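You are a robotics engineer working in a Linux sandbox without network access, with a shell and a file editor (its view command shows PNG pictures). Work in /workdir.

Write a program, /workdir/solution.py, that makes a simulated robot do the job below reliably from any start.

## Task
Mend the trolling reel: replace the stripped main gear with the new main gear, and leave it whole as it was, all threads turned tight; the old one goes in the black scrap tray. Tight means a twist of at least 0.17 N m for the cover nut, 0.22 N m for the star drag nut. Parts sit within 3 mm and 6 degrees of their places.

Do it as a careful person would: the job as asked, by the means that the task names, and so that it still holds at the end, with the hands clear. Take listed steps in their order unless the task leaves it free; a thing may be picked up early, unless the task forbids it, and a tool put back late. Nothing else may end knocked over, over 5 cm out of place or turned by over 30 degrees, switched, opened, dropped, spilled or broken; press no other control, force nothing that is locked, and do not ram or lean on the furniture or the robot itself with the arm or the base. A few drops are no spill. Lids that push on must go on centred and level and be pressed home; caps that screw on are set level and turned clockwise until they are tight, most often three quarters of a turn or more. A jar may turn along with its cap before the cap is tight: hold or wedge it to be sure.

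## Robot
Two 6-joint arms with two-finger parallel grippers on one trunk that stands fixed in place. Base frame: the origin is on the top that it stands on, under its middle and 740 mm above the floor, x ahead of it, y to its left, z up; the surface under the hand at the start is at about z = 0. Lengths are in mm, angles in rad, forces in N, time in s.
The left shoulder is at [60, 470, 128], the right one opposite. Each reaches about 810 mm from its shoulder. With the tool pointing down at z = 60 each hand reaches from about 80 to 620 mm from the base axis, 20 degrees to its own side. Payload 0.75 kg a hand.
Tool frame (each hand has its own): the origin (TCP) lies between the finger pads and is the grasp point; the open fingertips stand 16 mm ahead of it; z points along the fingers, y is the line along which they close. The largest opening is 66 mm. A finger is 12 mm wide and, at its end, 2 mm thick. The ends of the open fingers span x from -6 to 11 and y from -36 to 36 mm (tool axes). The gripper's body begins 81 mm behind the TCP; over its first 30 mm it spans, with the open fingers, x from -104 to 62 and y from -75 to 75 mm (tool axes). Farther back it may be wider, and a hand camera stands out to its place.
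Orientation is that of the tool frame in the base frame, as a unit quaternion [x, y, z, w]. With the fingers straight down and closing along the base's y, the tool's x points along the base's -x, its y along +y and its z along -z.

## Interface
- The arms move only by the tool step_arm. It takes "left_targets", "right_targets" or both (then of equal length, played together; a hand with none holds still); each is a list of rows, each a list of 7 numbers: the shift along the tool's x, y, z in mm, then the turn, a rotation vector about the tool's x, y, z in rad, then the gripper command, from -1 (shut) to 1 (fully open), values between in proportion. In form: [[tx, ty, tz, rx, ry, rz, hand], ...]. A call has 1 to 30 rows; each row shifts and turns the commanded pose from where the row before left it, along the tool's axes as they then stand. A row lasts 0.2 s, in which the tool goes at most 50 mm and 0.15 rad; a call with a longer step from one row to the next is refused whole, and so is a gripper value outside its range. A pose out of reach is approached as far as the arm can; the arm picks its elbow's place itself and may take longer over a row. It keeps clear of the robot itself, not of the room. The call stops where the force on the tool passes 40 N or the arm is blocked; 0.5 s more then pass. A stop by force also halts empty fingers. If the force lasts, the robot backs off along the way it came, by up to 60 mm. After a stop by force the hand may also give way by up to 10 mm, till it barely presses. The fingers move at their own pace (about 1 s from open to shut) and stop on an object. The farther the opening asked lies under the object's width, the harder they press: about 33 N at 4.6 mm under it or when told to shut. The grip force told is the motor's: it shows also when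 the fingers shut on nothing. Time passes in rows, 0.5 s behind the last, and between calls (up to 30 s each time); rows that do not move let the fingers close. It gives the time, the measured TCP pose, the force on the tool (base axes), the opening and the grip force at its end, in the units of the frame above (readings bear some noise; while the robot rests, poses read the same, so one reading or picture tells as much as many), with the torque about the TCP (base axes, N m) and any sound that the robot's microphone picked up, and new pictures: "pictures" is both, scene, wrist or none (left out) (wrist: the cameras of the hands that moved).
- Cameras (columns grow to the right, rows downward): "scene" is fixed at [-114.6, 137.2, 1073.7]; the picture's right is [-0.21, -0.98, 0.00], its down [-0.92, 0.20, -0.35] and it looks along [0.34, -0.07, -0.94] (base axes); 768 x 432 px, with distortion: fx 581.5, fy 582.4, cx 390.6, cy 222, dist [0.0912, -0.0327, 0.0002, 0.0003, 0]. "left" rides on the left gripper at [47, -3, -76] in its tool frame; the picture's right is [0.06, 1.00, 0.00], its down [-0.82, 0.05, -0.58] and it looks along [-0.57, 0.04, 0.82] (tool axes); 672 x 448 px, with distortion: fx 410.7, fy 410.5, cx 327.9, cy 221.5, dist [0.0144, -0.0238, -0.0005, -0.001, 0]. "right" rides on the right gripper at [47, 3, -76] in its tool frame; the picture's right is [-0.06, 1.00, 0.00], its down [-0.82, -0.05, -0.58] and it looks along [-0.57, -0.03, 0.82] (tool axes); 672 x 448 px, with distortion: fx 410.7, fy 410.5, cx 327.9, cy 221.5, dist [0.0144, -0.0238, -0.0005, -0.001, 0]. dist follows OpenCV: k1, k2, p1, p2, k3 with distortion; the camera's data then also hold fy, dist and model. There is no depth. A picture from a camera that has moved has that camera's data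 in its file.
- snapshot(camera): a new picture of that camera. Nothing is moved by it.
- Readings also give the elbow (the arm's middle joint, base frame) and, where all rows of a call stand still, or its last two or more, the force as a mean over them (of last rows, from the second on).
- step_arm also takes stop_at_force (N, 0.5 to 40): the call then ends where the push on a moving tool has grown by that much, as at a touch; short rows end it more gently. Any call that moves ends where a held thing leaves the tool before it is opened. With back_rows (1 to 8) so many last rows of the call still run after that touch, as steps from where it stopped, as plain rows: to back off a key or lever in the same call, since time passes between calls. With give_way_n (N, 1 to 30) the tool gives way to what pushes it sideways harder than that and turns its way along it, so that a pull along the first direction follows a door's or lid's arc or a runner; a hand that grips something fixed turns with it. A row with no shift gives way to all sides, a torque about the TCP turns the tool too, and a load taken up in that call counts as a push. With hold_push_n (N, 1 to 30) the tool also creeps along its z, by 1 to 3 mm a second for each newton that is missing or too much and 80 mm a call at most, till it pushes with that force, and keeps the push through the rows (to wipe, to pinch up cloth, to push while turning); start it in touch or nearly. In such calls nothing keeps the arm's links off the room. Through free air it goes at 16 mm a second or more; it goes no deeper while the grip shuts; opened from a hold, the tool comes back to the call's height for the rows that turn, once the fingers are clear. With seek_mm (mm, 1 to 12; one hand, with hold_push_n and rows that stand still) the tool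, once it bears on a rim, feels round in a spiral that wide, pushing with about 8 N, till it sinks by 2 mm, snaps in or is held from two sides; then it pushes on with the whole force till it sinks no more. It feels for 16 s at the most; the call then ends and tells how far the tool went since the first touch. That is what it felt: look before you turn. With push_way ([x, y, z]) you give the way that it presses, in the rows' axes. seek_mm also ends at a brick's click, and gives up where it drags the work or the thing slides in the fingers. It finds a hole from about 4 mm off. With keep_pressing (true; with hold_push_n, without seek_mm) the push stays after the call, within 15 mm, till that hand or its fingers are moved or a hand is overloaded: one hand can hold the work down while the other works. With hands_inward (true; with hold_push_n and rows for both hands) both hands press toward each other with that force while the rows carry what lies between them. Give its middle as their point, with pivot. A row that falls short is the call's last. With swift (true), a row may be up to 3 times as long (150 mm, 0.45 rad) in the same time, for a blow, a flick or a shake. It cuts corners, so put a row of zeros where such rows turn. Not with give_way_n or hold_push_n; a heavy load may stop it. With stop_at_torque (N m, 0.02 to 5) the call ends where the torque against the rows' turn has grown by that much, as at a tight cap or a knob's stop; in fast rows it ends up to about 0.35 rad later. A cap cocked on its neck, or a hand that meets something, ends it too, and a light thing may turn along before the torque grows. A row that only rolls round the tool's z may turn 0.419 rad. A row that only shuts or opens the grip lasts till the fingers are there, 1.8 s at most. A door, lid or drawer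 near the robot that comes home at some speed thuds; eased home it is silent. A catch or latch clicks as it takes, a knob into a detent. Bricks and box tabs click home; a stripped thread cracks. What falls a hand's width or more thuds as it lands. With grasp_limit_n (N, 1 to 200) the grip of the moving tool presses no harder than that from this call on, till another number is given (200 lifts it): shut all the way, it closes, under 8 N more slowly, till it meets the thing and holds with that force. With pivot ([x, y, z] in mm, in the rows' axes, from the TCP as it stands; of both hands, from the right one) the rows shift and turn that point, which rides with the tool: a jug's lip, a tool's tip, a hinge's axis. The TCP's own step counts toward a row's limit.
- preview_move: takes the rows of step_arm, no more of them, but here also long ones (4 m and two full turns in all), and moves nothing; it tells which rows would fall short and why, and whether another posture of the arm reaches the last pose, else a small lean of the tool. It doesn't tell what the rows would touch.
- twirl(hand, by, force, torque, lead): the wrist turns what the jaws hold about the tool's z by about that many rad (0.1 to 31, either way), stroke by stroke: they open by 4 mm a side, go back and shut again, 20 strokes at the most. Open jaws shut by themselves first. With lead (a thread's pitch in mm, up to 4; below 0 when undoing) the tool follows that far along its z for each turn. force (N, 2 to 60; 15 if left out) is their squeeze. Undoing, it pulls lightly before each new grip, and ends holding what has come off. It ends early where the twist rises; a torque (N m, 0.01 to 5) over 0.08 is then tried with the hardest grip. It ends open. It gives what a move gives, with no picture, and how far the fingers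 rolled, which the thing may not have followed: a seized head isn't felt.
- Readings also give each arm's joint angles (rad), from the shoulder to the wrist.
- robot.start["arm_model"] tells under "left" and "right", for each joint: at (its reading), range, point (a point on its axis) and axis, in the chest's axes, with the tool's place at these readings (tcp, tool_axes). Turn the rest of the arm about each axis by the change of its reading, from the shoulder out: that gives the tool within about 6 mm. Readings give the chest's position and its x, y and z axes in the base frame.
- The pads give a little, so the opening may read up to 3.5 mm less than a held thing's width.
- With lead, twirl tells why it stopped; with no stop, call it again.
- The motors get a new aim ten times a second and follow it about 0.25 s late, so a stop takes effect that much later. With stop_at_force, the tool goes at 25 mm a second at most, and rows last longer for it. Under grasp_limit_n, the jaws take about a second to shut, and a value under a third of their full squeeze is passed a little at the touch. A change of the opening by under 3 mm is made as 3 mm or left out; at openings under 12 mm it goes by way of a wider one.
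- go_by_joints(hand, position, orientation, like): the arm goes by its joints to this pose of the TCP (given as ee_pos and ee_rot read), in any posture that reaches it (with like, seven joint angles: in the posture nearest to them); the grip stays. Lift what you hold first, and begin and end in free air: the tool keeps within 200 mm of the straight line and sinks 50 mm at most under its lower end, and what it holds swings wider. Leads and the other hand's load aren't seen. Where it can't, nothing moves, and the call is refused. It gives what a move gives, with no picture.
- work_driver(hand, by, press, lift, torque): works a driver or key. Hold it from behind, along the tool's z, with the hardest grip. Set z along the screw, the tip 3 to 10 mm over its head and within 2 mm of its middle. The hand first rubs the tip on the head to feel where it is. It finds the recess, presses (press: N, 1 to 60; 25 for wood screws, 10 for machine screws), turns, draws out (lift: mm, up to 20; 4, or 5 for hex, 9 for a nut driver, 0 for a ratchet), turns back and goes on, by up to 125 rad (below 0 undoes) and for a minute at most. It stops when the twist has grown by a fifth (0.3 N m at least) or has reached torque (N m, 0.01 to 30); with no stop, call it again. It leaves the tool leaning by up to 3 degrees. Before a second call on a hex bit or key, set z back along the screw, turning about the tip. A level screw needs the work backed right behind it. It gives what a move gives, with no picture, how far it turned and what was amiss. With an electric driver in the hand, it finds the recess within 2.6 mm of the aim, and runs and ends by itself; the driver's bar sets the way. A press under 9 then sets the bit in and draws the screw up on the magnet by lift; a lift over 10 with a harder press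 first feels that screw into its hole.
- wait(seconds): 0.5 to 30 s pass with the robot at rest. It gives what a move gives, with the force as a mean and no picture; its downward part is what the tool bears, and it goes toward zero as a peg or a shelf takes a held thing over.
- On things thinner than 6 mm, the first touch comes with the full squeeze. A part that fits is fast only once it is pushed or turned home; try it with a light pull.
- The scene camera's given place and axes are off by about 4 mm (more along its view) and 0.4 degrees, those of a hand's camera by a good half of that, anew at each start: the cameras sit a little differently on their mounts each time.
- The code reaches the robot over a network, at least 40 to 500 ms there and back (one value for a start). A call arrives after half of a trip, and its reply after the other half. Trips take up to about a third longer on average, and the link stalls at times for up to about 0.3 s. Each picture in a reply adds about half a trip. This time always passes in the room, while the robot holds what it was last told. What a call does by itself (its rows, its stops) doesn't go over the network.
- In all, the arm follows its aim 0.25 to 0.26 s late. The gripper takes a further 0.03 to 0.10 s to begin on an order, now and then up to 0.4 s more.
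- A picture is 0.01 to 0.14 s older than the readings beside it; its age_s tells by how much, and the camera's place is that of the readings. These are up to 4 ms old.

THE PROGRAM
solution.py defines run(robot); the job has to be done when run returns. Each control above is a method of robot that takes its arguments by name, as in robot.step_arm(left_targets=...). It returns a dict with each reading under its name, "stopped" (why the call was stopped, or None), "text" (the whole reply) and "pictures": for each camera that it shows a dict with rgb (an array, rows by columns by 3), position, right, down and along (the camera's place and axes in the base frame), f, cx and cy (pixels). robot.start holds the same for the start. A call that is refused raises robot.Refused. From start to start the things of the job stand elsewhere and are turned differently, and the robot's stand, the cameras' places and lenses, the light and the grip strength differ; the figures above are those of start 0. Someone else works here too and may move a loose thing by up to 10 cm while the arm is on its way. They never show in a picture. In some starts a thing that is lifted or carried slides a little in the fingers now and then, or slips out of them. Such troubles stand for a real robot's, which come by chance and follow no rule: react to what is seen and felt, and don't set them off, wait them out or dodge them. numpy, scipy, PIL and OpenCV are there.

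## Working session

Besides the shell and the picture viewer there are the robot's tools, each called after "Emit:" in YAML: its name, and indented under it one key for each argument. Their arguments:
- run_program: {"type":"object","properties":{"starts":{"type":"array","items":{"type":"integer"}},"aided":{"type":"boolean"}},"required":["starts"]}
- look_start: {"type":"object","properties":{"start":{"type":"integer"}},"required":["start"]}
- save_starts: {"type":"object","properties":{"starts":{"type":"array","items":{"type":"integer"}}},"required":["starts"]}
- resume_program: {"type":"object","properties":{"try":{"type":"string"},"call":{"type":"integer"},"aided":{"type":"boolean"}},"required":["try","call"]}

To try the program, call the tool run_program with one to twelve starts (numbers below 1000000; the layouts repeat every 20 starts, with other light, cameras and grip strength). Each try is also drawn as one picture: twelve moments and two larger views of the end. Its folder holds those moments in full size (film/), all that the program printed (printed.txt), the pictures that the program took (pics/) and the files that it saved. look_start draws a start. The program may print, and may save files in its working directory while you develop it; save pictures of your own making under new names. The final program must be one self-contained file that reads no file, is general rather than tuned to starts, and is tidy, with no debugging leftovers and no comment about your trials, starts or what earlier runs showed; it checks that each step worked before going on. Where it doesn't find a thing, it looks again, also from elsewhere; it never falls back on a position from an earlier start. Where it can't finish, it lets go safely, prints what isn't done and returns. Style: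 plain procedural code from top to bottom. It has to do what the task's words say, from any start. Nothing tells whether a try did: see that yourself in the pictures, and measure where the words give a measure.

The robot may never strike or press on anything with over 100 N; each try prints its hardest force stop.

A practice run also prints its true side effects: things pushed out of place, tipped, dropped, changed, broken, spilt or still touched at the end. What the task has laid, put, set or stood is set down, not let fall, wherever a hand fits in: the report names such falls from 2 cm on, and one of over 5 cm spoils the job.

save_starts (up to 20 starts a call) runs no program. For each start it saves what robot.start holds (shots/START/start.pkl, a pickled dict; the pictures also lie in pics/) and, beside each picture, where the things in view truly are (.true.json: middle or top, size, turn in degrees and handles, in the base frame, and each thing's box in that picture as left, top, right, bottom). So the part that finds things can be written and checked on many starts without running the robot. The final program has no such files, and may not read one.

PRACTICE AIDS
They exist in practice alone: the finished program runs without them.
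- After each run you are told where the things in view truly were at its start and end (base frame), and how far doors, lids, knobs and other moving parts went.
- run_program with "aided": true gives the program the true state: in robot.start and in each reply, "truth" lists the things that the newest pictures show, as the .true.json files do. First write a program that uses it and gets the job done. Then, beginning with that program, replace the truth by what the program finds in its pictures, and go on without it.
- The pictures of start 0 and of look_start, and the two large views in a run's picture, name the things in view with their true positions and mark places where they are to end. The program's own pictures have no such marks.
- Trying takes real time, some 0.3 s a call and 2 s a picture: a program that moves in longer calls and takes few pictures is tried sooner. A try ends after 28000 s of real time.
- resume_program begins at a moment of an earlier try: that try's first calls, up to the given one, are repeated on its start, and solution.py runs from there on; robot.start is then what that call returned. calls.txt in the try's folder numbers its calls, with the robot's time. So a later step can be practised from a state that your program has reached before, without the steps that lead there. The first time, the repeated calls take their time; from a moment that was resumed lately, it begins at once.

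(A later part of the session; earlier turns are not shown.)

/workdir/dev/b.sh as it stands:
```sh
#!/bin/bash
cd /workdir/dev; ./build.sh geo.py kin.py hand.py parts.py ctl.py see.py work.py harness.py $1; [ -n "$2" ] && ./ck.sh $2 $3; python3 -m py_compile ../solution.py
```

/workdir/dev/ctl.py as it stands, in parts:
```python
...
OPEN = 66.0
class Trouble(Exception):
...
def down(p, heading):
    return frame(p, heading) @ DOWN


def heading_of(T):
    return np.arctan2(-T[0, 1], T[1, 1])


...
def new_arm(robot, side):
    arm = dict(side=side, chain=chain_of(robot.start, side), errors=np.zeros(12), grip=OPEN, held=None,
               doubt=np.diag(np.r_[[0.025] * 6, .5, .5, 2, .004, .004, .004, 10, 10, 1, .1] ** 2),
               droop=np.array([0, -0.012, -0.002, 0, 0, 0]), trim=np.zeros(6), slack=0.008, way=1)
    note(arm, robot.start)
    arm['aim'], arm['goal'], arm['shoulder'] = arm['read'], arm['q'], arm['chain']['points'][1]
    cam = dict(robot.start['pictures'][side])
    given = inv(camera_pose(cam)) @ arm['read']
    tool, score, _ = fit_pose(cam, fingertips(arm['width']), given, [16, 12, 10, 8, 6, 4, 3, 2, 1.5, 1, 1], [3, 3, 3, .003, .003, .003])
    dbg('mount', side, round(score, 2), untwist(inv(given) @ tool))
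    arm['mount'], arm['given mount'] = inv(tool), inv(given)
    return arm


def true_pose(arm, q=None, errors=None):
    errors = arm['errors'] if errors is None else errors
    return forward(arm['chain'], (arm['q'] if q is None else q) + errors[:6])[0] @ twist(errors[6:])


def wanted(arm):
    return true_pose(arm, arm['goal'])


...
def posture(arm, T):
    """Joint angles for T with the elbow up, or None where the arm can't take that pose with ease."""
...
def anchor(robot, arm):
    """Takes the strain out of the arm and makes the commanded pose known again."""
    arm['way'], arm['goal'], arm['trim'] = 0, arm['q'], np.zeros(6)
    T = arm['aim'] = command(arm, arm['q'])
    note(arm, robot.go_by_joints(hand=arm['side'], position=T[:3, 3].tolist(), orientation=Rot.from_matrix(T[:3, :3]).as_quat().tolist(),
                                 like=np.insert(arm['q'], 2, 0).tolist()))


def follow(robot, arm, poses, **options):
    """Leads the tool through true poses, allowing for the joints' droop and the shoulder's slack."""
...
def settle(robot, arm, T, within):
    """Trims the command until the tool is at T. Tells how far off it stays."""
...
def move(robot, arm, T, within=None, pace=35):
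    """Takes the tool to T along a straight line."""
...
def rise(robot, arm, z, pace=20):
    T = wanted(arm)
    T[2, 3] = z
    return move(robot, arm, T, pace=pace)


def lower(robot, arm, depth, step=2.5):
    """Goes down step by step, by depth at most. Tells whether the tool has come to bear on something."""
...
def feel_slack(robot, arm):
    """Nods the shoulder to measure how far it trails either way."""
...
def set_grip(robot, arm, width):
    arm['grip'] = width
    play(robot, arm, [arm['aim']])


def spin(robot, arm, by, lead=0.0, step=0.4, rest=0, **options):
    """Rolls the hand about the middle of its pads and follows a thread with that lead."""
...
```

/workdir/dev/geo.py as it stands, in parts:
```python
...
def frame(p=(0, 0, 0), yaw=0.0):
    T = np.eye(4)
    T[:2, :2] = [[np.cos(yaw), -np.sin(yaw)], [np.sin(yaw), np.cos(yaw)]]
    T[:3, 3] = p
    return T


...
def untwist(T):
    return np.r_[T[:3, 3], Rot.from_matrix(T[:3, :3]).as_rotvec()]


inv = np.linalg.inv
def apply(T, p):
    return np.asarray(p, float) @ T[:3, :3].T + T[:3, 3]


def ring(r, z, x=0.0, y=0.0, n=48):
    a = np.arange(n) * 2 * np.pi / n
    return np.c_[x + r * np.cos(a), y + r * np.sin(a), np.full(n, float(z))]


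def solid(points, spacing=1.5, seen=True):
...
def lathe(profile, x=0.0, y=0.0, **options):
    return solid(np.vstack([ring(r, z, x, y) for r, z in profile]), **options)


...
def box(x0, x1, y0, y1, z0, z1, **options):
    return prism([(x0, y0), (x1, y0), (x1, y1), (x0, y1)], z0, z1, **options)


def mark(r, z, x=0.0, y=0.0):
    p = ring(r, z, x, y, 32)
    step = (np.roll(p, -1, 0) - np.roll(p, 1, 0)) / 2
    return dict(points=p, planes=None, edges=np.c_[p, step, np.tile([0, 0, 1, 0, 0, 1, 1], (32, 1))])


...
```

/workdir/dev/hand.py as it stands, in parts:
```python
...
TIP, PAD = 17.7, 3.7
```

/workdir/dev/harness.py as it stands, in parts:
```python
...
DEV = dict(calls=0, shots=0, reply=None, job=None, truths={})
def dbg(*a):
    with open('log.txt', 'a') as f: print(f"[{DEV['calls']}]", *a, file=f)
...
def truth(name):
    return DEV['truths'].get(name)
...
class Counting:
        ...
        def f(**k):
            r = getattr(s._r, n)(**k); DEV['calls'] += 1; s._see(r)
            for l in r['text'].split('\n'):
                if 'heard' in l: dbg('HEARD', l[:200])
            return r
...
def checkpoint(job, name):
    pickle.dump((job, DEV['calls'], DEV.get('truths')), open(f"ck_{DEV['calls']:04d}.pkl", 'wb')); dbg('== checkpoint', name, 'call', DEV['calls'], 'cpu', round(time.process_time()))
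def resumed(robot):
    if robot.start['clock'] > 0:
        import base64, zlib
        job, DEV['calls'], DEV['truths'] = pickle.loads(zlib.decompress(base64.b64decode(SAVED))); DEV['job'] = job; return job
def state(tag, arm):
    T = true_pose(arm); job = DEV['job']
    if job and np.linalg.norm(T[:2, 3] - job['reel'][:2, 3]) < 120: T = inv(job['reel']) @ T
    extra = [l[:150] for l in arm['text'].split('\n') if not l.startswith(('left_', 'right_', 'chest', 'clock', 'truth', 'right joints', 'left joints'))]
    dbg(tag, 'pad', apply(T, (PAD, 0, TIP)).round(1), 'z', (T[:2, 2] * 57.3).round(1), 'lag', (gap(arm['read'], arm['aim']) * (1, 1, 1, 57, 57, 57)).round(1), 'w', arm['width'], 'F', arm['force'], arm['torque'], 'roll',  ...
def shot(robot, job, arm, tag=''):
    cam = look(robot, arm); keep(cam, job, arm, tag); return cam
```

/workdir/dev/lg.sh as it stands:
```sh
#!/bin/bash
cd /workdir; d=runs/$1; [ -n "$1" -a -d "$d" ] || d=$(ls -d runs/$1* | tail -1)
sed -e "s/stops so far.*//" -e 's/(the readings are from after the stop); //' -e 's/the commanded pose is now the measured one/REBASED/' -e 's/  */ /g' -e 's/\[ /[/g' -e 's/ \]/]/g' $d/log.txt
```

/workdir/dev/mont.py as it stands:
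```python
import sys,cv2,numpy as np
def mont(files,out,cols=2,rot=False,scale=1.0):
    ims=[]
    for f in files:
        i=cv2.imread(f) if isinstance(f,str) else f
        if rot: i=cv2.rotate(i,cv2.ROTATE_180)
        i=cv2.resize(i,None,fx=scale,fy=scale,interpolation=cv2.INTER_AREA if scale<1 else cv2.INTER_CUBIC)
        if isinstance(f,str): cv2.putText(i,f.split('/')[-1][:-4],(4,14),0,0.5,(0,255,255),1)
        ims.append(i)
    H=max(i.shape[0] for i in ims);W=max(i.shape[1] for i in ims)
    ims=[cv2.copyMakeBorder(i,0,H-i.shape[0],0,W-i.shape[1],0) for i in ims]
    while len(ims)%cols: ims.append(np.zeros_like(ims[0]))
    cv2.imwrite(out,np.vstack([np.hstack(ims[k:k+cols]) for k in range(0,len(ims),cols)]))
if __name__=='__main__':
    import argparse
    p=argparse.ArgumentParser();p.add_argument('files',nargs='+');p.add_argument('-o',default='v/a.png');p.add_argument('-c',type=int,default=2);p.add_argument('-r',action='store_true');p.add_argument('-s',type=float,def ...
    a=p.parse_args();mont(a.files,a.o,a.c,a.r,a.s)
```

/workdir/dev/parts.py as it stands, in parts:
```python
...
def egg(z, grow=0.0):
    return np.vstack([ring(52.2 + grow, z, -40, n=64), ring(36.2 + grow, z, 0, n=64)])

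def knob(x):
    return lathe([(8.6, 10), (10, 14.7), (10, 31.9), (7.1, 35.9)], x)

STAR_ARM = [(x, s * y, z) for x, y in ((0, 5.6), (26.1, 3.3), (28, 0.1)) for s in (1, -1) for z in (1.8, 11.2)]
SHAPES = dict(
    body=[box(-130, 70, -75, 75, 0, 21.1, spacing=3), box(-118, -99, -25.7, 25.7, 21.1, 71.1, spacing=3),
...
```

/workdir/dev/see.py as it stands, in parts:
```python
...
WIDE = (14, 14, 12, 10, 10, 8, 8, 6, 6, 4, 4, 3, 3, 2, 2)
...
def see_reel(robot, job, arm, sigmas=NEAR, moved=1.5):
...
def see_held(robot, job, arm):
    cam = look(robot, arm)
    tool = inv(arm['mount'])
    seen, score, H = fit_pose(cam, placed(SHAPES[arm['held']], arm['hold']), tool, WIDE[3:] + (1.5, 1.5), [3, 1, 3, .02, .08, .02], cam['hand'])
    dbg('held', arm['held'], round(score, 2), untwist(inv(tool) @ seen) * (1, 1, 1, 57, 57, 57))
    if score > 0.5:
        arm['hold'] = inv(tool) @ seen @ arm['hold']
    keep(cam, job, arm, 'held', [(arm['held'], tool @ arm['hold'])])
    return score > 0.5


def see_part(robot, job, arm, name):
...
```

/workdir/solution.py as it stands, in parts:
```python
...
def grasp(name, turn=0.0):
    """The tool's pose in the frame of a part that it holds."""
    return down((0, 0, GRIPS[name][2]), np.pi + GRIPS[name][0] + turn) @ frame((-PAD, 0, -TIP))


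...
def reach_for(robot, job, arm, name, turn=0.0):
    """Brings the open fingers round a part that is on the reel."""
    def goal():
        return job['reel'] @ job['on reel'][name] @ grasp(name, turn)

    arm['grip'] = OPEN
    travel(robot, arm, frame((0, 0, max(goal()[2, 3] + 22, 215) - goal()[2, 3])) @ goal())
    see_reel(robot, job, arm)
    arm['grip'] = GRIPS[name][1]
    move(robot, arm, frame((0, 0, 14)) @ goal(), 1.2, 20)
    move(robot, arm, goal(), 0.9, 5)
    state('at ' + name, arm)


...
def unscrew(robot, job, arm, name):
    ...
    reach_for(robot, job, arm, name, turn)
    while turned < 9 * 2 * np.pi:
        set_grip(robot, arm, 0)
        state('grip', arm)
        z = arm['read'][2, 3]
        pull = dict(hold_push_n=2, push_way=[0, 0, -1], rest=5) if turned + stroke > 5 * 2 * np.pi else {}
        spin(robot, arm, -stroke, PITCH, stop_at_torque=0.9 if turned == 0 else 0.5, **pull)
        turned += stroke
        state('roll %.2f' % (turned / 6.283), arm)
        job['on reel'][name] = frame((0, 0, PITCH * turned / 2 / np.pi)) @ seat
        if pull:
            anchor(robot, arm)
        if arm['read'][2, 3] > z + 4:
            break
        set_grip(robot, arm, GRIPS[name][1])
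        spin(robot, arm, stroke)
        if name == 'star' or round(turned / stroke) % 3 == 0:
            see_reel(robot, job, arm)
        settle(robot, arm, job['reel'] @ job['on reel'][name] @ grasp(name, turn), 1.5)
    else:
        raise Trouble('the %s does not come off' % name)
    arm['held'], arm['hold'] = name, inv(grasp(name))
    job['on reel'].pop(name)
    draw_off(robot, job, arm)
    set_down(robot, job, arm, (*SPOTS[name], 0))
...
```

View /workdir/v/a.png

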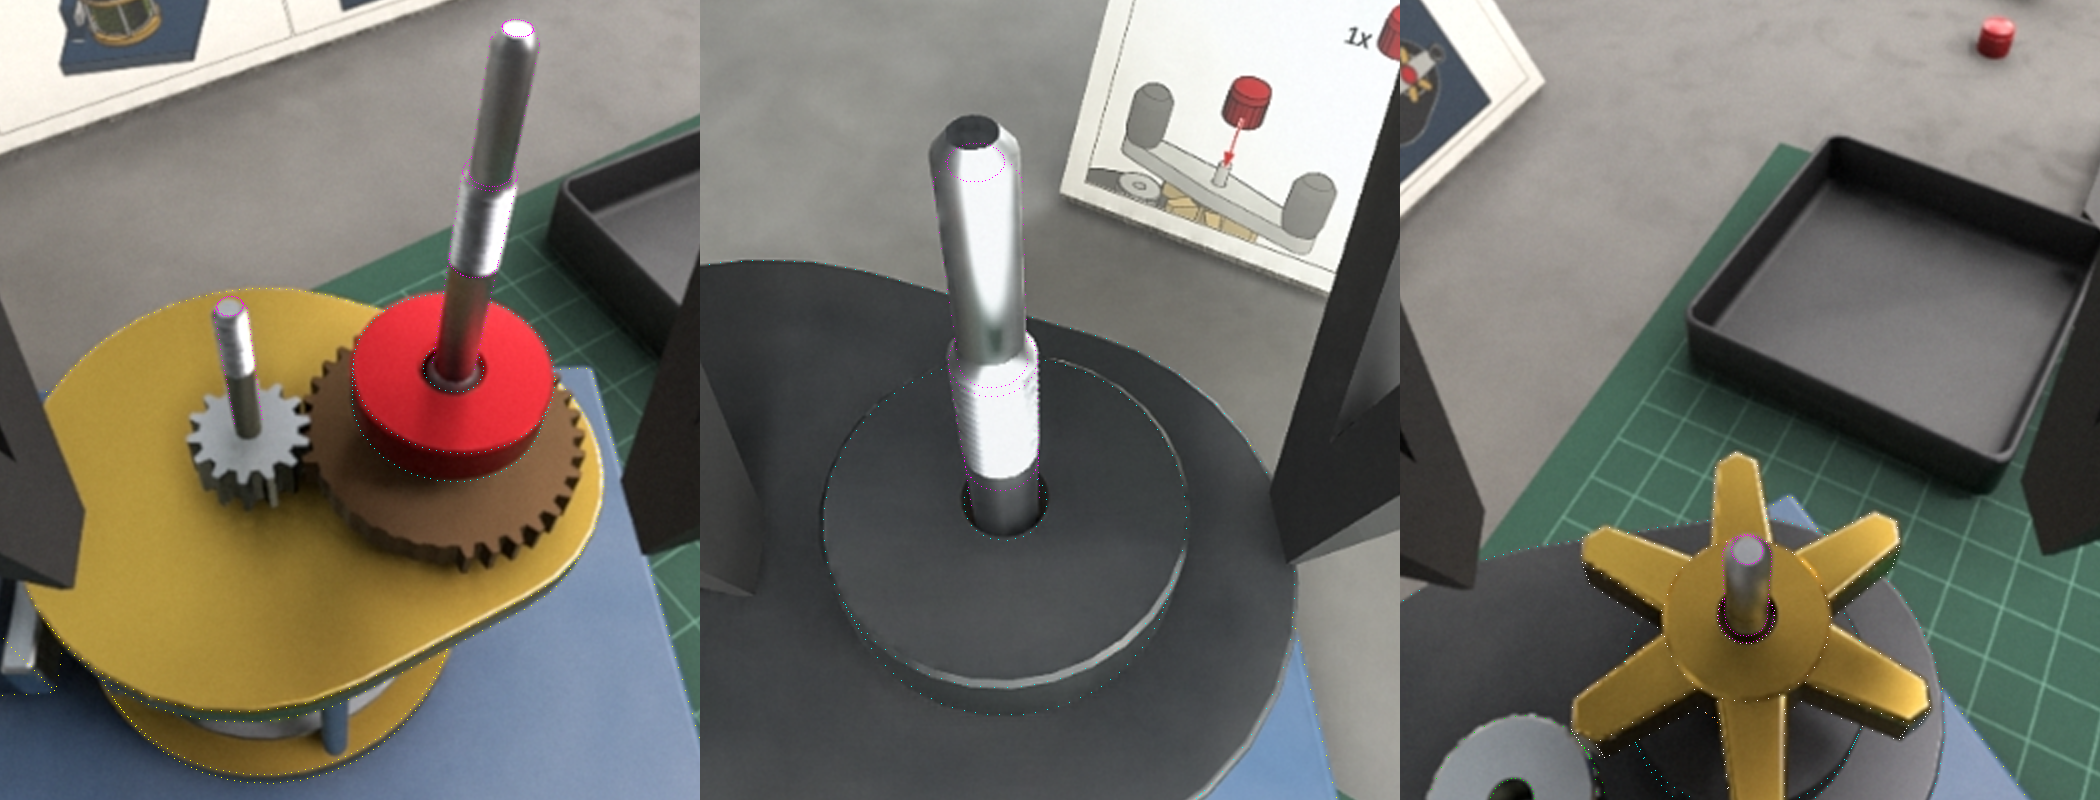

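```bash
cd /workdir/dev && python3 - <<'E'
s=open('parts.py').read()
s=s[:s.index('SHAPES = dict(')]+'''GEAR = [lathe([(25.5, 0), (25.5, 8)], seen=False), lathe([(11, 8), (11, 18)]), mark(5.7, 18.05)]
SHAPES = dict(
    body=[box(-130, 70, -75, 75, 0, 21.1, spacing=3), box(-118, -99, -25.7, 25.7, 21.1, 71.1, spacing=3),
          solid(np.vstack([egg(84.5), egg(92)]), spacing=2), lathe([(51.4, 21.1), (51.4, 31.7)], -40), lathe([(42, 31.7), (42, 84.5)], -40, seen=False),
          lathe([(3, 170), (3, 190), (1.9, 192)]), lathe([(3.95, 92), (3.95, 170)]), lathe([(2.9, 108), (2.9, 142.6), (2.1, 143.8)], -40),
          lathe([(12, 92), (12, 108)], -40, seen=False)],
    old=GEAR, new=GEAR,
    drum=[lathe([(19, 0), (19, 10)]), mark(5.7, 10.05), mark(5.7, -0.05, up=-1)],
    cover=[solid(np.vstack([egg(0), egg(38)]), spacing=2), lathe([(21, 38), (21, 50)]), mark(4.8, 50.05), mark(4.1, 38.05, -40)],
    nut=[lathe([(7.6, 0), (7.6, 15)]), lathe([(12, 15), (12, 25)]), mark(3.2, 25.05), mark(3.2, -0.05, up=-1)],
    sleeve=[lathe([(9, 0), (9, 16)]), mark(4.85, 16.05), mark(4.85, -0.05, up=-1)],
    star=[solid(apply(frame(yaw=k * np.pi / 3), STAR_ARM)) for k in range(6)] + [lathe([(12, 0), (12, 12)]), mark(4.1, 12.05)],
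    crank=[knob(46.5), knob(-46.5), solid(np.vstack([ring(r, z, x) for z in (0.9, 9.6) for r, x in ((11.2, 0), (7.1, 48.2), (7.1, -48.2))])), mark(4.3, 9.65)],
    cap=[lathe([(9.5, 0), (9.5, 14.4), (9.2, 16.5), (2, 18)])])
SEATS = dict(body=(0, 0, 0), old=(0, 0, 96), new=(0, 0, 96), drum=(0, 0, 114), cover=(0, 0, 92), nut=(-40, 0, 130), sleeve=(0, 0, 142),
             star=(0, 0, 158), crank=(0, 0, 170), cap=(0, 0, 180))
'''
open('parts.py','w').write(s)
s=open('geo.py').read()
s=s.replace("def mark(r, z, x=0.0, y=0.0):","def mark(r, z, x=0.0, y=0.0, up=1):").replace("np.tile([0, 0, 1, 0, 0, 1, 1], (32, 1))","np.tile([0, 0, up, 0, 0, up, 1], (32, 1))")
open('geo.py','w').write(s)
s=open('see.py').read()
s=s.replace("WIDE[3:] + (1.5, 1.5), [3, 1, 3, .02, .08, .02], cam['hand'])","NEAR, [1, .5, .5, .01, .02, .01], cam['hand'])")
s=s.replace("    if score > 0.5:\n        arm['hold'] = inv(tool) @ seen @ arm['hold']\n","")
open('see.py','w').write(s)
E
cat > work.py <<'E'
from see import *

PITCH, THREAD = 1.25, 8.0
CLEAR = 203.0
TURN = 2 * np.pi
# turn of the hand against the part, opening, height of the fingertips over the part's underside, width when held
GRIPS = dict(cap=(0, 34, 3.5, 17.6), crank=(0, 38, 3, 21), star=(0, 66, 3, 37), sleeve=(0, 34, 3.5, 16.4),
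             nut=(0, 33, 15.5, 22.6), cover=(-np.pi / 2, 53, 41, 41), drum=(0, 54, 3, 37), old=(0, 40, 11, 22), new=(0, 40, 11, 22))
SPOTS = dict(star=(270, -465), drum=(345, -465), cap=(240, -550), sleeve=(290, -550), nut=(340, -550), crank=(285, -625), cover=(445, -590))
SYMMETRY = dict(star=np.pi / 3, crank=np.pi, cover=TURN)
TIGHT = dict(nut=0.32, star=0.40)


def grasp(name, turn=0.0):
    """The tool's pose in the frame of a part that it holds."""
    return down((0, 0, GRIPS[name][2]), np.pi + GRIPS[name][0] + turn) @ frame((-PAD, 0, -TIP))


def raised(T, z):
    return frame((0, 0, z)) @ T


def over_reel(job, p, turn):
    return job['reel'] @ down(p, np.pi + turn)


def travel(robot, job, arm, T, within=None):
    """Goes to T, as low as the things on the way allow."""
    below = TIP + (GRIPS[arm['held']][2] if arm['held'] else 0)
    A, B = wanted(arm)[:2, 3], T[:2, 3]
    path = A + np.linspace(0, 1, 41)[:, None] * (B - A)
    by_reel = np.linalg.norm(path - job['reel'][:2, 3], axis=1) < (200 if arm['held'] == 'cover' else 165)
    high, low = CLEAR + below, 65 + below
    if np.linalg.norm(B - A) > 25:
        floor = high if by_reel.any() else low
        for _ in range(3):
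            if true_pose(arm)[2, 3] < floor - 4:
                rise(robot, arm, max(floor, wanted(arm)[2, 3] + floor - true_pose(arm)[2, 3]), 25)
        if by_reel.any() and not by_reel[-1]:
            edge = wanted(arm)
            edge[:2, 3] = path[np.flatnonzero(by_reel)[-1]]
            move(robot, arm, edge)
            floor = low
        if T[2, 3] < floor - 4:
            move(robot, arm, raised(T, floor - T[2, 3]))
    move(robot, arm, T, within)


def go_home(robot, job, arm):
    T = down((300, arm['shoulder'][1], 300), 0)
    if wanted(arm)[2, 3] < 230:
        rise(robot, arm, 240)
    move(robot, arm, T)


def calibrate(robot, job, arm):
    views = (((15, -35, 262), -0.9), ((20, 0, 255), 0), ((15, 20, 255), 0.7), ((0, -30, 240), -1.5))
    for n, (p, turn) in enumerate(views):
        side = frame() if arm['side'] == 'right' else frame((-40, 0, 0), np.pi)
        move(robot, arm, job['reel'] @ side @ down(p, np.pi + turn))
        if n == 0:
            feel_slack(robot, arm)
        see_reel(robot, job, arm, WIDE)
    dbg('errors', np.degrees(arm['errors'][:6]), arm['errors'][6:9], job['reel'][:3, 3])


def check_hold(arm):
    if abs(arm['width'] - GRIPS[arm['held']][3]) > 4:
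        raise Trouble('lost the ' + arm['held'])


def reach_for(robot, job, arm, name, turn=0.0):
    """Brings the open fingers round a part that is on the reel."""
    def goal():
        return job['reel'] @ job['on reel'][name] @ grasp(name, turn)

    arm['grip'] = OPEN
    travel(robot, job, arm, raised(goal(), max(22, 222 - goal()[2, 3])))
    see_reel(robot, job, arm)
    arm['grip'] = GRIPS[name][1]
    move(robot, arm, raised(goal(), 16), 1.5, 20)
    see_reel(robot, job, arm)
    move(robot, arm, goal(), 0.9, 5)
    state('at ' + name, arm)


def take_hold(robot, arm, name, P):
    set_grip(robot, arm, 0)
    state('grip ' + name, arm)
    arm['held'], arm['hold'] = name, inv(true_pose(arm)) @ P
    arm['hold'][1, 3] = 0
    dbg('hold', untwist(arm['hold'] @ grasp(name)) * (1, 1, 1, 57, 57, 57))
    check_hold(arm)
    anchor(robot, arm)


def draw_off(robot, job, arm):
    rise(robot, arm, wanted(arm)[2, 3] + 14, 3)
    state('drawn', arm)
    if arm['held'] == 'cover':
        rise(robot, arm, wanted(arm)[2, 3] + 60, 8)
    rise(robot, arm, CLEAR + 5 + TIP + GRIPS[arm['held']][2], 8)
    state('up', arm)
    check_hold(arm)
    see_held(robot, job, arm)


def let_go(robot, arm):
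    anchor(robot, arm)
    set_grip(robot, arm, GRIPS[arm['held']][1])
    arm['held'] = None
    state('open', arm)


def set_down(robot, job, arm, p, heading=0.0):
    name = arm['held']
    T = down((0, 0, 0), heading)
    T[:3, 3] = p - apply(T, arm['hold'][:3, 3])
    travel(robot, job, arm, raised(T, 30))
    check_hold(arm)
    see_held(robot, job, arm)
    move(robot, arm, raised(T, 8), 2, 8)
    lower(robot, arm, 25)
    check_hold(arm)
    job['lying'][name] = true_pose(arm) @ arm['hold']
    dbg('set', name, job['lying'][name][:3, 3])
    let_go(robot, arm)
    rise(robot, arm, wanted(arm)[2, 3] + 45, 10)
    set_grip(robot, arm, OPEN)
    see_part(robot, job, arm, name)


def pull_off(robot, job, arm, name):
    reach_for(robot, job, arm, name)
    take_hold(robot, arm, name, job['reel'] @ job['on reel'].pop(name))
    draw_off(robot, job, arm)


def unscrew(robot, job, arm, name):
    stroke = 1.8
    turned, seat, turn = 0.0, job['on reel'][name], -stroke / 2
    if name == 'star':
        roll = posture(arm, job['reel'] @ seat @ grasp(name))[5]
        turn = -np.floor((2.85 - roll) / (np.pi / 3)) * np.pi / 3
        stroke = np.floor((roll - turn + 2.85) / (np.pi / 3)) * np.pi / 3
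    reach_for(robot, job, arm, name, turn)
    while turned < 9 * TURN:
        set_grip(robot, arm, 0)
        state('grip', arm)
        z, hold = arm['read'][2, 3], inv(true_pose(arm)) @ job['reel'] @ job['on reel'][name] @ frame(yaw=turn)
        pull = dict(hold_push_n=2, push_way=[0, 0, -1], rest=5) if turned + stroke > 5.5 * TURN else {}
        spin(robot, arm, -stroke, PITCH, stop_at_torque=0.9 if turned == 0 else 0.5, **pull)
        turned += stroke
        state('roll %.2f' % (turned / 6.283), arm)
        job['on reel'][name] = raised(seat, min(PITCH * turned / TURN, THREAD))
        if pull:
            anchor(robot, arm)
        if pull and arm['read'][2, 3] > z + 4 + PITCH * stroke / TURN:
            break
        set_grip(robot, arm, GRIPS[name][1])
        spin(robot, arm, stroke)
        if name == 'star' or round(turned / stroke) % 3 == 0:
            see_reel(robot, job, arm)
        settle(robot, arm, job['reel'] @ job['on reel'][name] @ grasp(name, turn), 1.5)
    else:
        raise Trouble('the %s does not come off' % name)
    arm['held'], arm['hold'] = name, hold
    arm['hold'][1, 3] = 0
    job['on reel'].pop(name)
    draw_off(robot, job, arm)


def pick_up(robot, job, arm, name, heading=0.0):
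    def part():
        P = job['lying'][name]
        turn = heading - heading_of(P @ grasp(name))
        period = SYMMETRY.get(name)
        P = P @ frame(yaw=round(turn / period) * period if period else turn)
        return frame(P[:3, 3], np.arctan2(P[1, 0], P[0, 0]))

    arm['grip'] = OPEN
    travel(robot, job, arm, raised(part() @ grasp(name), 55))
    if not see_part(robot, job, arm, name):
        raise Trouble('no ' + name)
    move(robot, arm, raised(part() @ grasp(name), 22), 1.5, 15)
    see_part(robot, job, arm, name)
    arm['grip'] = GRIPS[name][1]
    move(robot, arm, part() @ grasp(name), 0.8, 6)
    take_hold(robot, arm, name, part())
    see_held(robot, job, arm)
    job['lying'].pop(name)
    rise(robot, arm, wanted(arm)[2, 3] + 20, 5)
    check_hold(arm)


def slide_on(robot, job, arm, turn, stop):
    """Threads the held part on its shaft and lowers it until it rests, at about the height stop."""
    name = arm['held']
    x, y, _ = SEATS[name]
    tip = 143.8 if name == 'nut' else 192.0 - (38 if name == 'cover' else 0)

    def goal(z, dx=0.0, dy=0.0):
        return job['reel'] @ frame((x + dx, y + dy, z), turn) @ inv(arm['hold'])

    def height():
        return (inv(job['reel']) @ true_pose(arm) @ arm['hold'])[2, 3]

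    travel(robot, job, arm, goal(CLEAR + 10))
    check_hold(arm)
    see_held(robot, job, arm)
    see_reel(robot, job, arm)
    if tip < 190:
        move(robot, arm, goal(tip + 20), 1.5, 12)
    for dx, dy in ((0, 0), (1.2, 0), (-1.2, 0), (0, 1.2), (0, -1.2), (0, 0)):
        move(robot, arm, goal(tip + 8, dx, dy), 1.0, 6)
        see_reel(robot, job, arm, moved=0.7)
        move(robot, arm, goal(tip + 3, dx, dy), 0.5, 2)
        state('over tip', arm)
        if not lower(robot, arm, height() - tip + 6, 2) or height() < tip - 3.5:
            break
        dbg('MISSED', name, height() - tip)
        shot(robot, job, arm, 'miss')
        check_hold(arm)
        move(robot, arm, goal(tip + 14), None, 5)
    else:
        raise Trouble('the %s does not go on' % name)
    while height() > stop + 12:
        if lower(robot, arm, 8, 8):
            dbg('CAUGHT', name, height())
            break
    lower(robot, arm, 30)
    dbg('rests', name, round(height() - stop, 1))
    shot(robot, job, arm, 'rests')
    check_hold(arm)
    return height() - stop


def leave(robot, job, arm, turn=0.0):
    name = arm['held']
    job['on reel'][name] = frame(SEATS[name], turn)
    let_go(robot, arm)
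    rise(robot, arm, wanted(arm)[2, 3] + 20, 6)
    rise(robot, arm, 232, 15)
    set_grip(robot, arm, OPEN)
    see_reel(robot, job, arm)


def put_on(robot, job, arm, name):
    pick_up(robot, job, arm, name, np.pi / 2 if name == 'new' else 0)
    slide_on(robot, job, arm, 0, SEATS[name][2] + (4 if name == 'cap' else 0))
    if name == 'cap':
        for _ in range(8):
            follow(robot, arm, [raised(wanted(arm), -2)])
            state('press', arm)
            if arm['force'][2] > 30:
                break
        rise(robot, arm, wanted(arm)[2, 3] + 5)
    leave(robot, job, arm)


def screw_on(robot, job, arm, name):
    pick_up(robot, job, arm, name)
    stroke, turn = 1.8, 0.9
    if name == 'star':
        stroke, turn = 5 * np.pi / 3, posture(arm, job['reel'] @ frame(SEATS[name]) @ grasp(name))[5] + 2.62
    slide_on(robot, job, arm, turn, SEATS[name][2] + THREAD)
    anchor(robot, arm)
    turned, running = 0.0, []
    while turned < 9 * TURN:
        push = dict(hold_push_n=2) if turned < TURN else {}
        roll = arm['q'][5]
        done = spin(robot, arm, stroke, PITCH, 0.3 if turned + stroke < 5 * TURN else 0.12, stop_at_torque=0.15, **push)
        turned += arm['q'][5] - roll
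        state('roll %.2f' % (turned / 6.283), arm)
        if push:
            anchor(robot, arm)
        if not done:
            break
        running.append(arm['torque'][2])
        set_grip(robot, arm, GRIPS[name][1])
        spin(robot, arm, -stroke)
        job['on reel'][name] = frame(np.add(SEATS[name], (0, 0, max(THREAD - PITCH * turned / TURN, 0))), turn)
        arm['held'] = None
        if name == 'star' or round(turned / stroke) % 3 == 1:
            see_reel(robot, job, arm)
        arm['held'] = name
        settle(robot, arm, job['reel'] @ job['on reel'][name] @ grasp(name), 1.5)
        set_grip(robot, arm, 0)
        state('grip', arm)
    for _ in range(12):
        if arm['torque'][2] - np.median(running) > TIGHT[name]:
            break
        spin(robot, arm, 0.04)
        state('tight', arm)
    shot(robot, job, arm, 'tight')
    P = inv(job['reel']) @ true_pose(arm) @ inv(grasp(name))
    leave(robot, job, arm, np.arctan2(P[1, 0], P[0, 0]))
E
cat > y2.py <<'E'
def run(robot):
    robot = Counting(robot); job = resumed(robot)
    if not job:
        t = truth('trolling reel')
        job = DEV['job'] = {'reel': frame((*t['centre'][:2], 0), np.radians(t['yaw'])) @ frame((30, 0, 0)), 'on reel': {n: frame(p) for n, p in SEATS.items() if n != 'new'}, 'lying': {}, 'done': 0}
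        job['right'] = new_arm(robot, 'right'); job['left'] = new_arm(robot, 'left')
    right, left = job['right'], job['left']
    def start():
        go_home(robot, job, left); robot.snapshot(camera='scene'); calibrate(robot, job, right)
    def off(name):
        (unscrew if name in ('star', 'nut') else pull_off)(robot, job, right, name)
        set_down(robot, job, right, (*SPOTS[name], 0) if name != 'old' else (*truth('black scrap tray')['centre'][:2], 4), 0 if name != 'old' else np.pi / 2)
    def hand_over():
        go_home(robot, job, right); calibrate(robot, job, left)
        job['lying']['new'] = frame((*truth('new main gear')['centre'][:2], 4))
        pick_up(robot, job, left, 'new', -0.8)
        c = apply(job['reel'], (-30, 0, 0)); corners = apply(job['reel'], [(x, y, 0) for x in np.linspace(-130, 70, 11) for y in (-75, 75)])
        x = next(x for x in np.arange(c[0] + 115, 600, 5) if np.linalg.norm(corners[:, :2] - (x, 0), axis=1).min() > 42)
        set_down(robot, job, left, (x, 0, 0), -np.pi / 2); go_home(robot, job, left)
    def on(name):
        (screw_on if name in ('star', 'nut') else put_on)(robot, job, right, name)
    steps = [(start,)] + [(off, n) for n in 'cap crank star sleeve nut cover drum old'.split()] + [(hand_over,)] + [(on, n) for n in 'new drum cover nut sleeve star crank cap'.split()]
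    try:
        for f, *a in steps[job['done']:]:
            f(*a); job['done'] += 1; checkpoint(job, ' '.join([f.__name__] + a))
        go_home(robot, job, right); print('done', DEV['calls'])
    except Trouble as e:
        print('TROUBLE', e, DEV['calls'], 'step', job['done']); dbg('TROUBLE', e)
        for arm in (right, left):
            if wanted(arm)[2, 3] < 280: arm['grip'] = OPEN; go_home(robot, job, arm)
    robot.snapshot(camera='scene'); robot.snapshot(camera='right')
    dbg([(t['name'], t['centre'], t['yaw'], t['tilt']) for t in DEV['truths'].values()])
E
./b.sh y2.py
```

```text
(no output)
```

Emit:
run_program:
  starts: [0,2,3,17]
  aided: true

```text
start 0: the program ran to its end; ended at 91 s after 58 calls; force stops 1, the hardest at 50 N; side effects: none; picture: runs/022_start0/film.png
truly, at the start (base frame, mm): trolling reel middle [218.0, -14.0, 96.0], turned -55.0 degrees; new main gear middle [213.0, 205.0, 13.0], turned -97.0 degrees; side cover middle [219.0, -16.0, 117.0], turned -55.0 degrees; reel crank middle [236.0, -38.0, 187.0], turned -55.0 degrees; cover nut middle [213.0, -6.0, 142.0], turned -55.0 degrees; star drag nut middle [236.0, -38.0, 164.0], turned -55.0 degrees; crank cap middle [236.0, -38.0, 189.0], turned -55.0 degrees; black scrap tray top [200.0, -279.0, 4.0], turned -89.0 degrees; gear change leaflet middle [523.0, -143.0, 133.0], turned -87.0 degrees; black scrap tray middle [200.0, -279.0, 15.0], turned -89.0 degrees; decoy motor middle [530.0, 340.0, 27.0], turned 102.0 degrees; white spares tray middle [213.0, 205.0, 8.0], turned -97.0 degrees
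truly, at the end (base frame, mm): trolling reel middle [209.0, -20.0, 96.0], turned -58.0 degrees; new main gear middle [213.0, 205.0, 13.0], turned -97.0 degrees; side cover middle [210.0, -21.0, 117.0], turned -58.0 degrees; reel crank middle [225.0, -45.0, 187.0], turned 53.0 degrees; cover nut middle [204.0, -11.0, 142.0], turned -58.0 degrees; star drag nut middle [225.0, -45.0, 164.0], turned -54.0 degrees; crank cap middle [241.0, -548.0, 9.0], turned 179.0 degrees; black scrap tray top [200.0, -279.0, 4.0], turned -89.0 degrees; black scrap tray middle [200.0, -279.0, 15.0], turned -89.0 degrees; decoy motor middle [530.0, 340.0, 27.0], turned 102.0 degrees; white spares tray middle [213.0, 205.0, 8.0], turned -97.0 degrees; gear change leaflet middle [523.0, -143.0, 133.0], turned -87.0 degrees
TROUBLE lost the crank 54 step 2

start 2: the program ran to its end; ended at 639 s after 420 calls; force stops 0; side effects: none; picture: runs/022_start2/film.png
truly, at the start (base frame, mm): trolling reel middle [167.0, -43.0, 96.0], turned -95.0 degrees; new main gear middle [213.0, 195.0, 13.0], turned -81.0 degrees; side cover middle [167.0, -45.0, 117.0], turned -95.0 degrees; reel crank middle [164.0, -72.0, 187.0], turned -95.0 degrees; cover nut middle [168.0, -33.0, 142.0], turned -95.0 degrees; star drag nut middle [164.0, -72.0, 164.0], turned -95.0 degrees; crank cap middle [164.0, -72.0, 189.0], turned -95.0 degrees; black scrap tray top [172.0, -273.0, 4.0], turned -89.0 degrees; black scrap tray middle [172.0, -273.0, 15.0], turned -89.0 degrees; decoy motor middle [530.0, 340.0, 27.0], turned 102.0 degrees; gear change leaflet middle [514.0, -99.0, 133.0], turned -96.0 degrees
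truly, at the end (base frame, mm): trolling reel middle [165.0, -48.0, 96.0], turned -96.0 degrees; new main gear middle [213.0, 195.0, 13.0], turned -81.0 degrees; drag drum middle [343.0, -465.0, 5.0], turned -180.0 degrees; side cover middle [444.0, -563.0, 25.0], turned -87.0 degrees; spacer sleeve middle [291.0, -551.0, 8.0], turned -180.0 degrees; reel crank middle [286.0, -625.0, 18.0], turned 180.0 degrees; cover nut middle [342.0, -552.0, 13.0], turned -122.0 degrees; star drag nut middle [271.0, -452.0, 6.0], turned -57.0 degrees; crank cap middle [241.0, -549.0, 9.0], turned 179.0 degrees; stripped main gear middle [171.0, -275.0, 13.0], turned -93.0 degrees; black scrap tray top [172.0, -273.0, 4.0], turned -89.0 degrees; black scrap tray middle [172.0, -273.0, 15.0], turned -89.0 degrees; decoy motor middle [530.0, 340.0, 27.0], turned 102.0 degrees; white spares tray middle [213.0, 195.0, 8.0], turned -81.0 degrees
TROUBLE lost the new 416 step 9

start 3: the program ran to its end; ended at 661 s after 489 calls; force stops 0; side effects: none; picture: runs/022_start3/film.png
truly, at the start (base frame, mm): trolling reel middle [166.0, 41.0, 96.0], turned -98.0 degrees; new main gear middle [143.0, 267.0, 13.0], turned -99.0 degrees; side cover middle [165.0, 39.0, 117.0], turned -98.0 degrees; spacer sleeve middle [162.0, 11.0, 150.0], turned -98.0 degrees; reel crank middle [162.0, 11.0, 187.0], turned -98.0 degrees; cover nut middle [167.0, 51.0, 142.0], turned -98.0 degrees; star drag nut middle [162.0, 11.0, 164.0], turned -98.0 degrees; crank cap middle [162.0, 11.0, 189.0], turned -98.0 degrees; black scrap tray top [172.0, -240.0, 4.0], turned -96.0 degrees; gear change leaflet middle [462.0, -72.0, 133.0], turned -95.0 degrees; black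 scrap tray middle [172.0, -240.0, 15.0], turned -96.0 degrees; white spares tray middle [143.0, 267.0, 8.0], turned -99.0 degrees
truly, at the end (base frame, mm): trolling reel middle [162.0, 33.0, 96.0], turned -97.0 degrees; new main gear middle [143.0, 267.0, 13.0], turned -99.0 degrees; drag drum middle [348.0, -463.0, 5.0], turned -171.0 degrees; side cover middle [449.0, -560.0, 25.0], turned -89.0 degrees; spacer sleeve middle [295.0, -548.0, 8.0], turned -180.0 degrees; reel crank middle [292.0, -625.0, 18.0], turned -180.0 degrees; cover nut middle [344.0, -548.0, 13.0], turned 155.0 degrees; star drag nut middle [271.0, -453.0, 6.0], turned -62.0 degrees; crank cap middle [247.0, -551.0, 9.0], turned 180.0 degrees; stripped main gear middle [175.0, -239.0, 13.0], turned -90.0 degrees; black scrap tray top [172.0, -240.0, 4.0], turned -96.0 degrees; decoy motor middle [480.0, 390.0, 27.0], turned 102.0 degrees; white spares tray middle [143.0, 267.0, 8.0], turned -99.0 degrees; black scrap tray middle [172.0, -240.0, 15.0], turned -96.0 degrees
TROUBLE lost the new 485 step 9

start 17: the program ran to its end; ended at 616 s after 459 calls; force stops 0; side effects: none; picture: runs/022_start17/film.png
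truly, at the start (base frame, mm): trolling reel middle [233.0, 27.0, 96.0], turned -91.0 degrees; new main gear middle [257.0, 236.0, 13.0], turned -74.0 degrees; side cover middle [233.0, 25.0, 117.0], turned -91.0 degrees; spacer sleeve middle [232.0, -3.0, 150.0], turned -91.0 degrees; reel crank middle [232.0, -3.0, 187.0], turned -91.0 degrees; cover nut middle [233.0, 37.0, 142.0], turned -91.0 degrees; star drag nut middle [232.0, -3.0, 164.0], turned -91.0 degrees; crank cap middle [232.0, -3.0, 189.0], turned -91.0 degrees; black scrap tray top [260.0, -224.0, 4.0], turned -89.0 degrees; black scrap tray middle [260.0, -224.0, 15.0], turned -89.0 degrees; white spares tray middle [257.0, 236.0, 8.0], turned -74.0 degrees; gear change leaflet middle [550.0, -71.0, 133.0], turned -88.0 degrees
truly, at the end (base frame, mm): trolling reel middle [231.0, 18.0, 96.0], turned -92.0 degrees; new main gear middle [257.0, 236.0, 13.0], turned -74.0 degrees; drag drum middle [351.0, -466.0, 5.0], turned -179.0 degrees; side cover middle [451.0, -562.0, 25.0], turned -89.0 degrees; spacer sleeve middle [297.0, -551.0, 8.0], turned -179.0 degrees; reel crank middle [293.0, -626.0, 18.0], turned -180.0 degrees; cover nut middle [347.0, -551.0, 13.0], turned -127.0 degrees; star drag nut middle [276.0, -479.0, 6.0], turned -62.0 degrees; crank cap middle [247.0, -551.0, 9.0], turned -179.0 degrees; stripped main gear middle [264.0, -224.0, 13.0], turned -92.0 degrees; black scrap tray top [260.0, -224.0, 4.0], turned -89.0 degrees; white spares tray middle [257.0, 236.0, 8.0], turned -74.0 degrees; black scrap tray middle [260.0, -224.0, 15.0], turned -89.0 degrees; decoy motor middle [580.0, 390.0, 27.0], turned 102.0 degrees
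TROUBLE lost the new 455 step 9
```

```bash
cd /workdir/dev; ./lg.sh 022_start0 | sed -n '/checkpoint off cap/,$p' | cut -c1-200 | head -14; for s in 2 3 17; do echo; ./lg.sh 022_start$s | sed -n '/checkpoint off old/,$p' | cut -c1-150 | head -20 | grep -v settle; done; python3 vw.py $(for s in 2 17; do ls ../runs/022_start$s/cam_* | tail -2 | sed "s/.*cam_/022_start$s:/;s/.pkl//"; done) -c 2 -s 1.3 -o
```

```text
[39] == checkpoint off cap call 39 cpu 2
[42] see 0.42 [-0.81 0.02 0.05 0.01 -0.06 0.43] [-0.81 0.02 0.05 0.01 -0.06 0.43]
[51] settle 8 [-30.89 14.11 -1.13 0.17 0.76 3.82]
[52] see 0.27 [-3.26 -1.62 -2.71 -4.15 2.03 -3.03] [-3.26 -1.62 -2.71 -4.15 2.03 -3.03]
[53] STOP pad [18.5 5.9 169.5] z [1.1 -1.9] lag [-39.9 12.6 3.7 -0.9 2.5 4.4] w 37.8 F [-2.6 -5.9 -3.4] [0.15 -0.14 0.03] roll -1.01 
[53] at crank pad [18.5 5.9 169.5] z [1.1 -1.9] lag [0. 0. 0. 0. 0. 0.] w 37.8 F [-2.6 -5.9 -3.4] [0.15 -0.14 0.03] roll -1.01 
[54] grip crank pad [20.1 7.3 169.5] z [1.1 -1.5] lag [-2. 0.5 0.1 -0.2 0.4 0.7] w 0.0 F [0.5 -0.5 -1.] [0.17 -0.13 -0.03] roll -1.0 
[54] hold [-19.41 0.64 -3.8 1.47 -1.14 -1.77]
[54] TROUBLE lost the crank
[58] [('trolling reel', [209.0, -20.0, 96.0], -58.0, 0), ('new main gear', [213.0, 205.0, 13.0], -97.0, 0), ('side cover', [210.0, -21.0, 117.0], -58.0, 0), ('reel crank', [225.0, -45.0, 187.0], 53.0,

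[393] == checkpoint off old call 393 cpu 9
[398] slack [-32.63 -14.48]
[399] see 0.82 [-6.82 1.1 -1.57 -0.84 1.54 -1.17] [0.06 0.01 -0.02 0. 0.04 -0.01]
[401] see 0.84 [-0.46 1.15 -0.01 -0.16 -0.16 -0.1] [-0.05 0.06 0.01 -0.06 -0.07 -0.01]
[403] see 0.83 [-0.36 0.14 0.53 -0.08 0.1 0.19] [-0.01 0.01 0.13 -0.04 0.05 0.01]
[405] see 0.83 [0.35 -1.39 0.01 -0.26 -0.04 -0.07] [-0.01 -0.01 -0.02 -0.13 -0.02 -0.02]
[405] errors [0.37 0.1 -0.38 -0.39 -1.43 -0.24] [0.2 -0.16 0.32] [164.44 -77.01 0.88]
[408] part new 0.74 [2.61 1.61 12.01 -0.21 -0.08 0.15] [215.61 196.61 16.01]
[413] part new 0.77 [-1.39 0.65 3.13 0.02 -0.07 -0.64] [214.21 197.27 19.14]
[416] grip new pad [214.7 196.9 30.] z [-0.2 0.1] lag [-2.9 -2.4 3.8 -1.1 -0. -0.2] w 0.0 F [2.5 -4.2 0.1] [0.14 0.03 0.01] roll 0.25
[416] hold [0.63 -0.02 -0.11 -0.04 -0.19 -0.03]
[416] TROUBLE lost the new
[420] [('trolling reel', [165.0, -48.0, 96.0], -96.0, 0), ('new main gear', [213.0, 195.0, 13.0], -81.0, 0), ('side cover', [444.0, -563.0, 25.0], -87

[462] == checkpoint off old call 462 cpu 9
[467] slack [-19.37 11.8]
[468] see 0.81 [-10.82 -0.15 -6.14 -0.58 1.95 -1.45] [0.18 0.04 -0.17 0.02 0.03 -0.]
[470] see 0.83 [0.76 0.34 0.12 -0.22 -0.15 0.05] [0.01 0.03 0.01 -0.07 -0.05 -0.]
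[472] see 0.82 [0.03 0.37 0.74 -0.02 0.08 0.33] [-0. 0.01 0.18 -0.02 0.04 0.02]
[474] see 0.81 [-0.9 0.23 0.63 0.17 -0.11 -0.03] [-0.04 -0. 0.12 0.09 -0.05 0.02]
[474] errors [0.19 -0.18 -0.62 0.17 -1.02 0.59] [0.1 0.12 0.08] [159.79 5.14 1.25]
[477] part new 0.74 [2.04 1.62 12.11 -0.15 -0.04 -0.27] [145.04 268.62 16.11]
[481] part new 0.79 [-1.21 1.29 3.18 -0.09 -0.08 -0.13] [143.83 269.93 19.29]
[485] grip new pad [143. 271. 28.4] z [0. 0.3] lag [-2.1 3.7 -0.5 1. 0.6 -0.] w 0.0 F [1. -1. 2.] [-0.03 -0.03 0.] roll 0.36
[485] hold [-1.27 0.12 -1.89 0.23 -0.23 -0.06]
[485] TROUBLE lost the new
[489] [('trolling reel', [162.0, 33.0, 96.0], -97.0, 0), ('new main gear', [143.0, 267.0, 13.0], -99.0, 0), ('side cover', [449.0, -560.0, 25.0], -89.

[434] == checkpoint off old call 434 cpu 9
[439] slack [-24.1 12.36]
[440] see 0.81 [-10.98 2.84 -2.02 -3.52 0.88 -0.17] [0.19 0.25 0.63 -0.09 -0.02 -0.03]
[442] see 0.85 [0.02 -1.36 -0.16 -0.65 -0.27 0.12] [-0.04 -0. -0.02 -0.18 -0.1 -0.01]
[444] see 0.83 [0.03 -0.77 0.31 -0.2 0.04 0.04] [0.01 -0.01 0.08 -0.08 0.02 -0.]
[446] see 0.82 [0.76 1.87 1.33 -0.01 -0.24 0.05] [-0.03 0.11 0.22 -0.01 -0.09 0.02]
[446] errors [1.73 0.23 -1.12 -3.31 -1.22 0.15] [-0.32 0.06 0.21] [234.88 -11.21 2.1]
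[449] part new 0.75 [4.58 3.42 12.56 -0.12 0. 0.36] [261.58 239.42 16.56]
[452] part new 0.8 [-1.2 1.38 3.74 -0.09 0.01 0.1] [260.37 240.8 20.29]
[455] grip new pad [260.5 241. 30.1] z [-0.1 0.] lag [-0.6 2.5 -4.5 0.7 0.3 -0.3] w 0.0 F [0.5 -1.3 2.8] [0.09 0.07 -0.04] roll 0.05
[455] hold [-0.02 -0.04 -1.18 -0.05 -0.08 0.21]
[455] TROUBLE lost the new
[459] [('trolling reel', [231.0, 18.0, 96.0], -92.0, 0), ('new main gear', [257.0, 236.0, 13.0], -74.0, 0), ('side cover', [451.0, -562.0, 25.0], -89.
```

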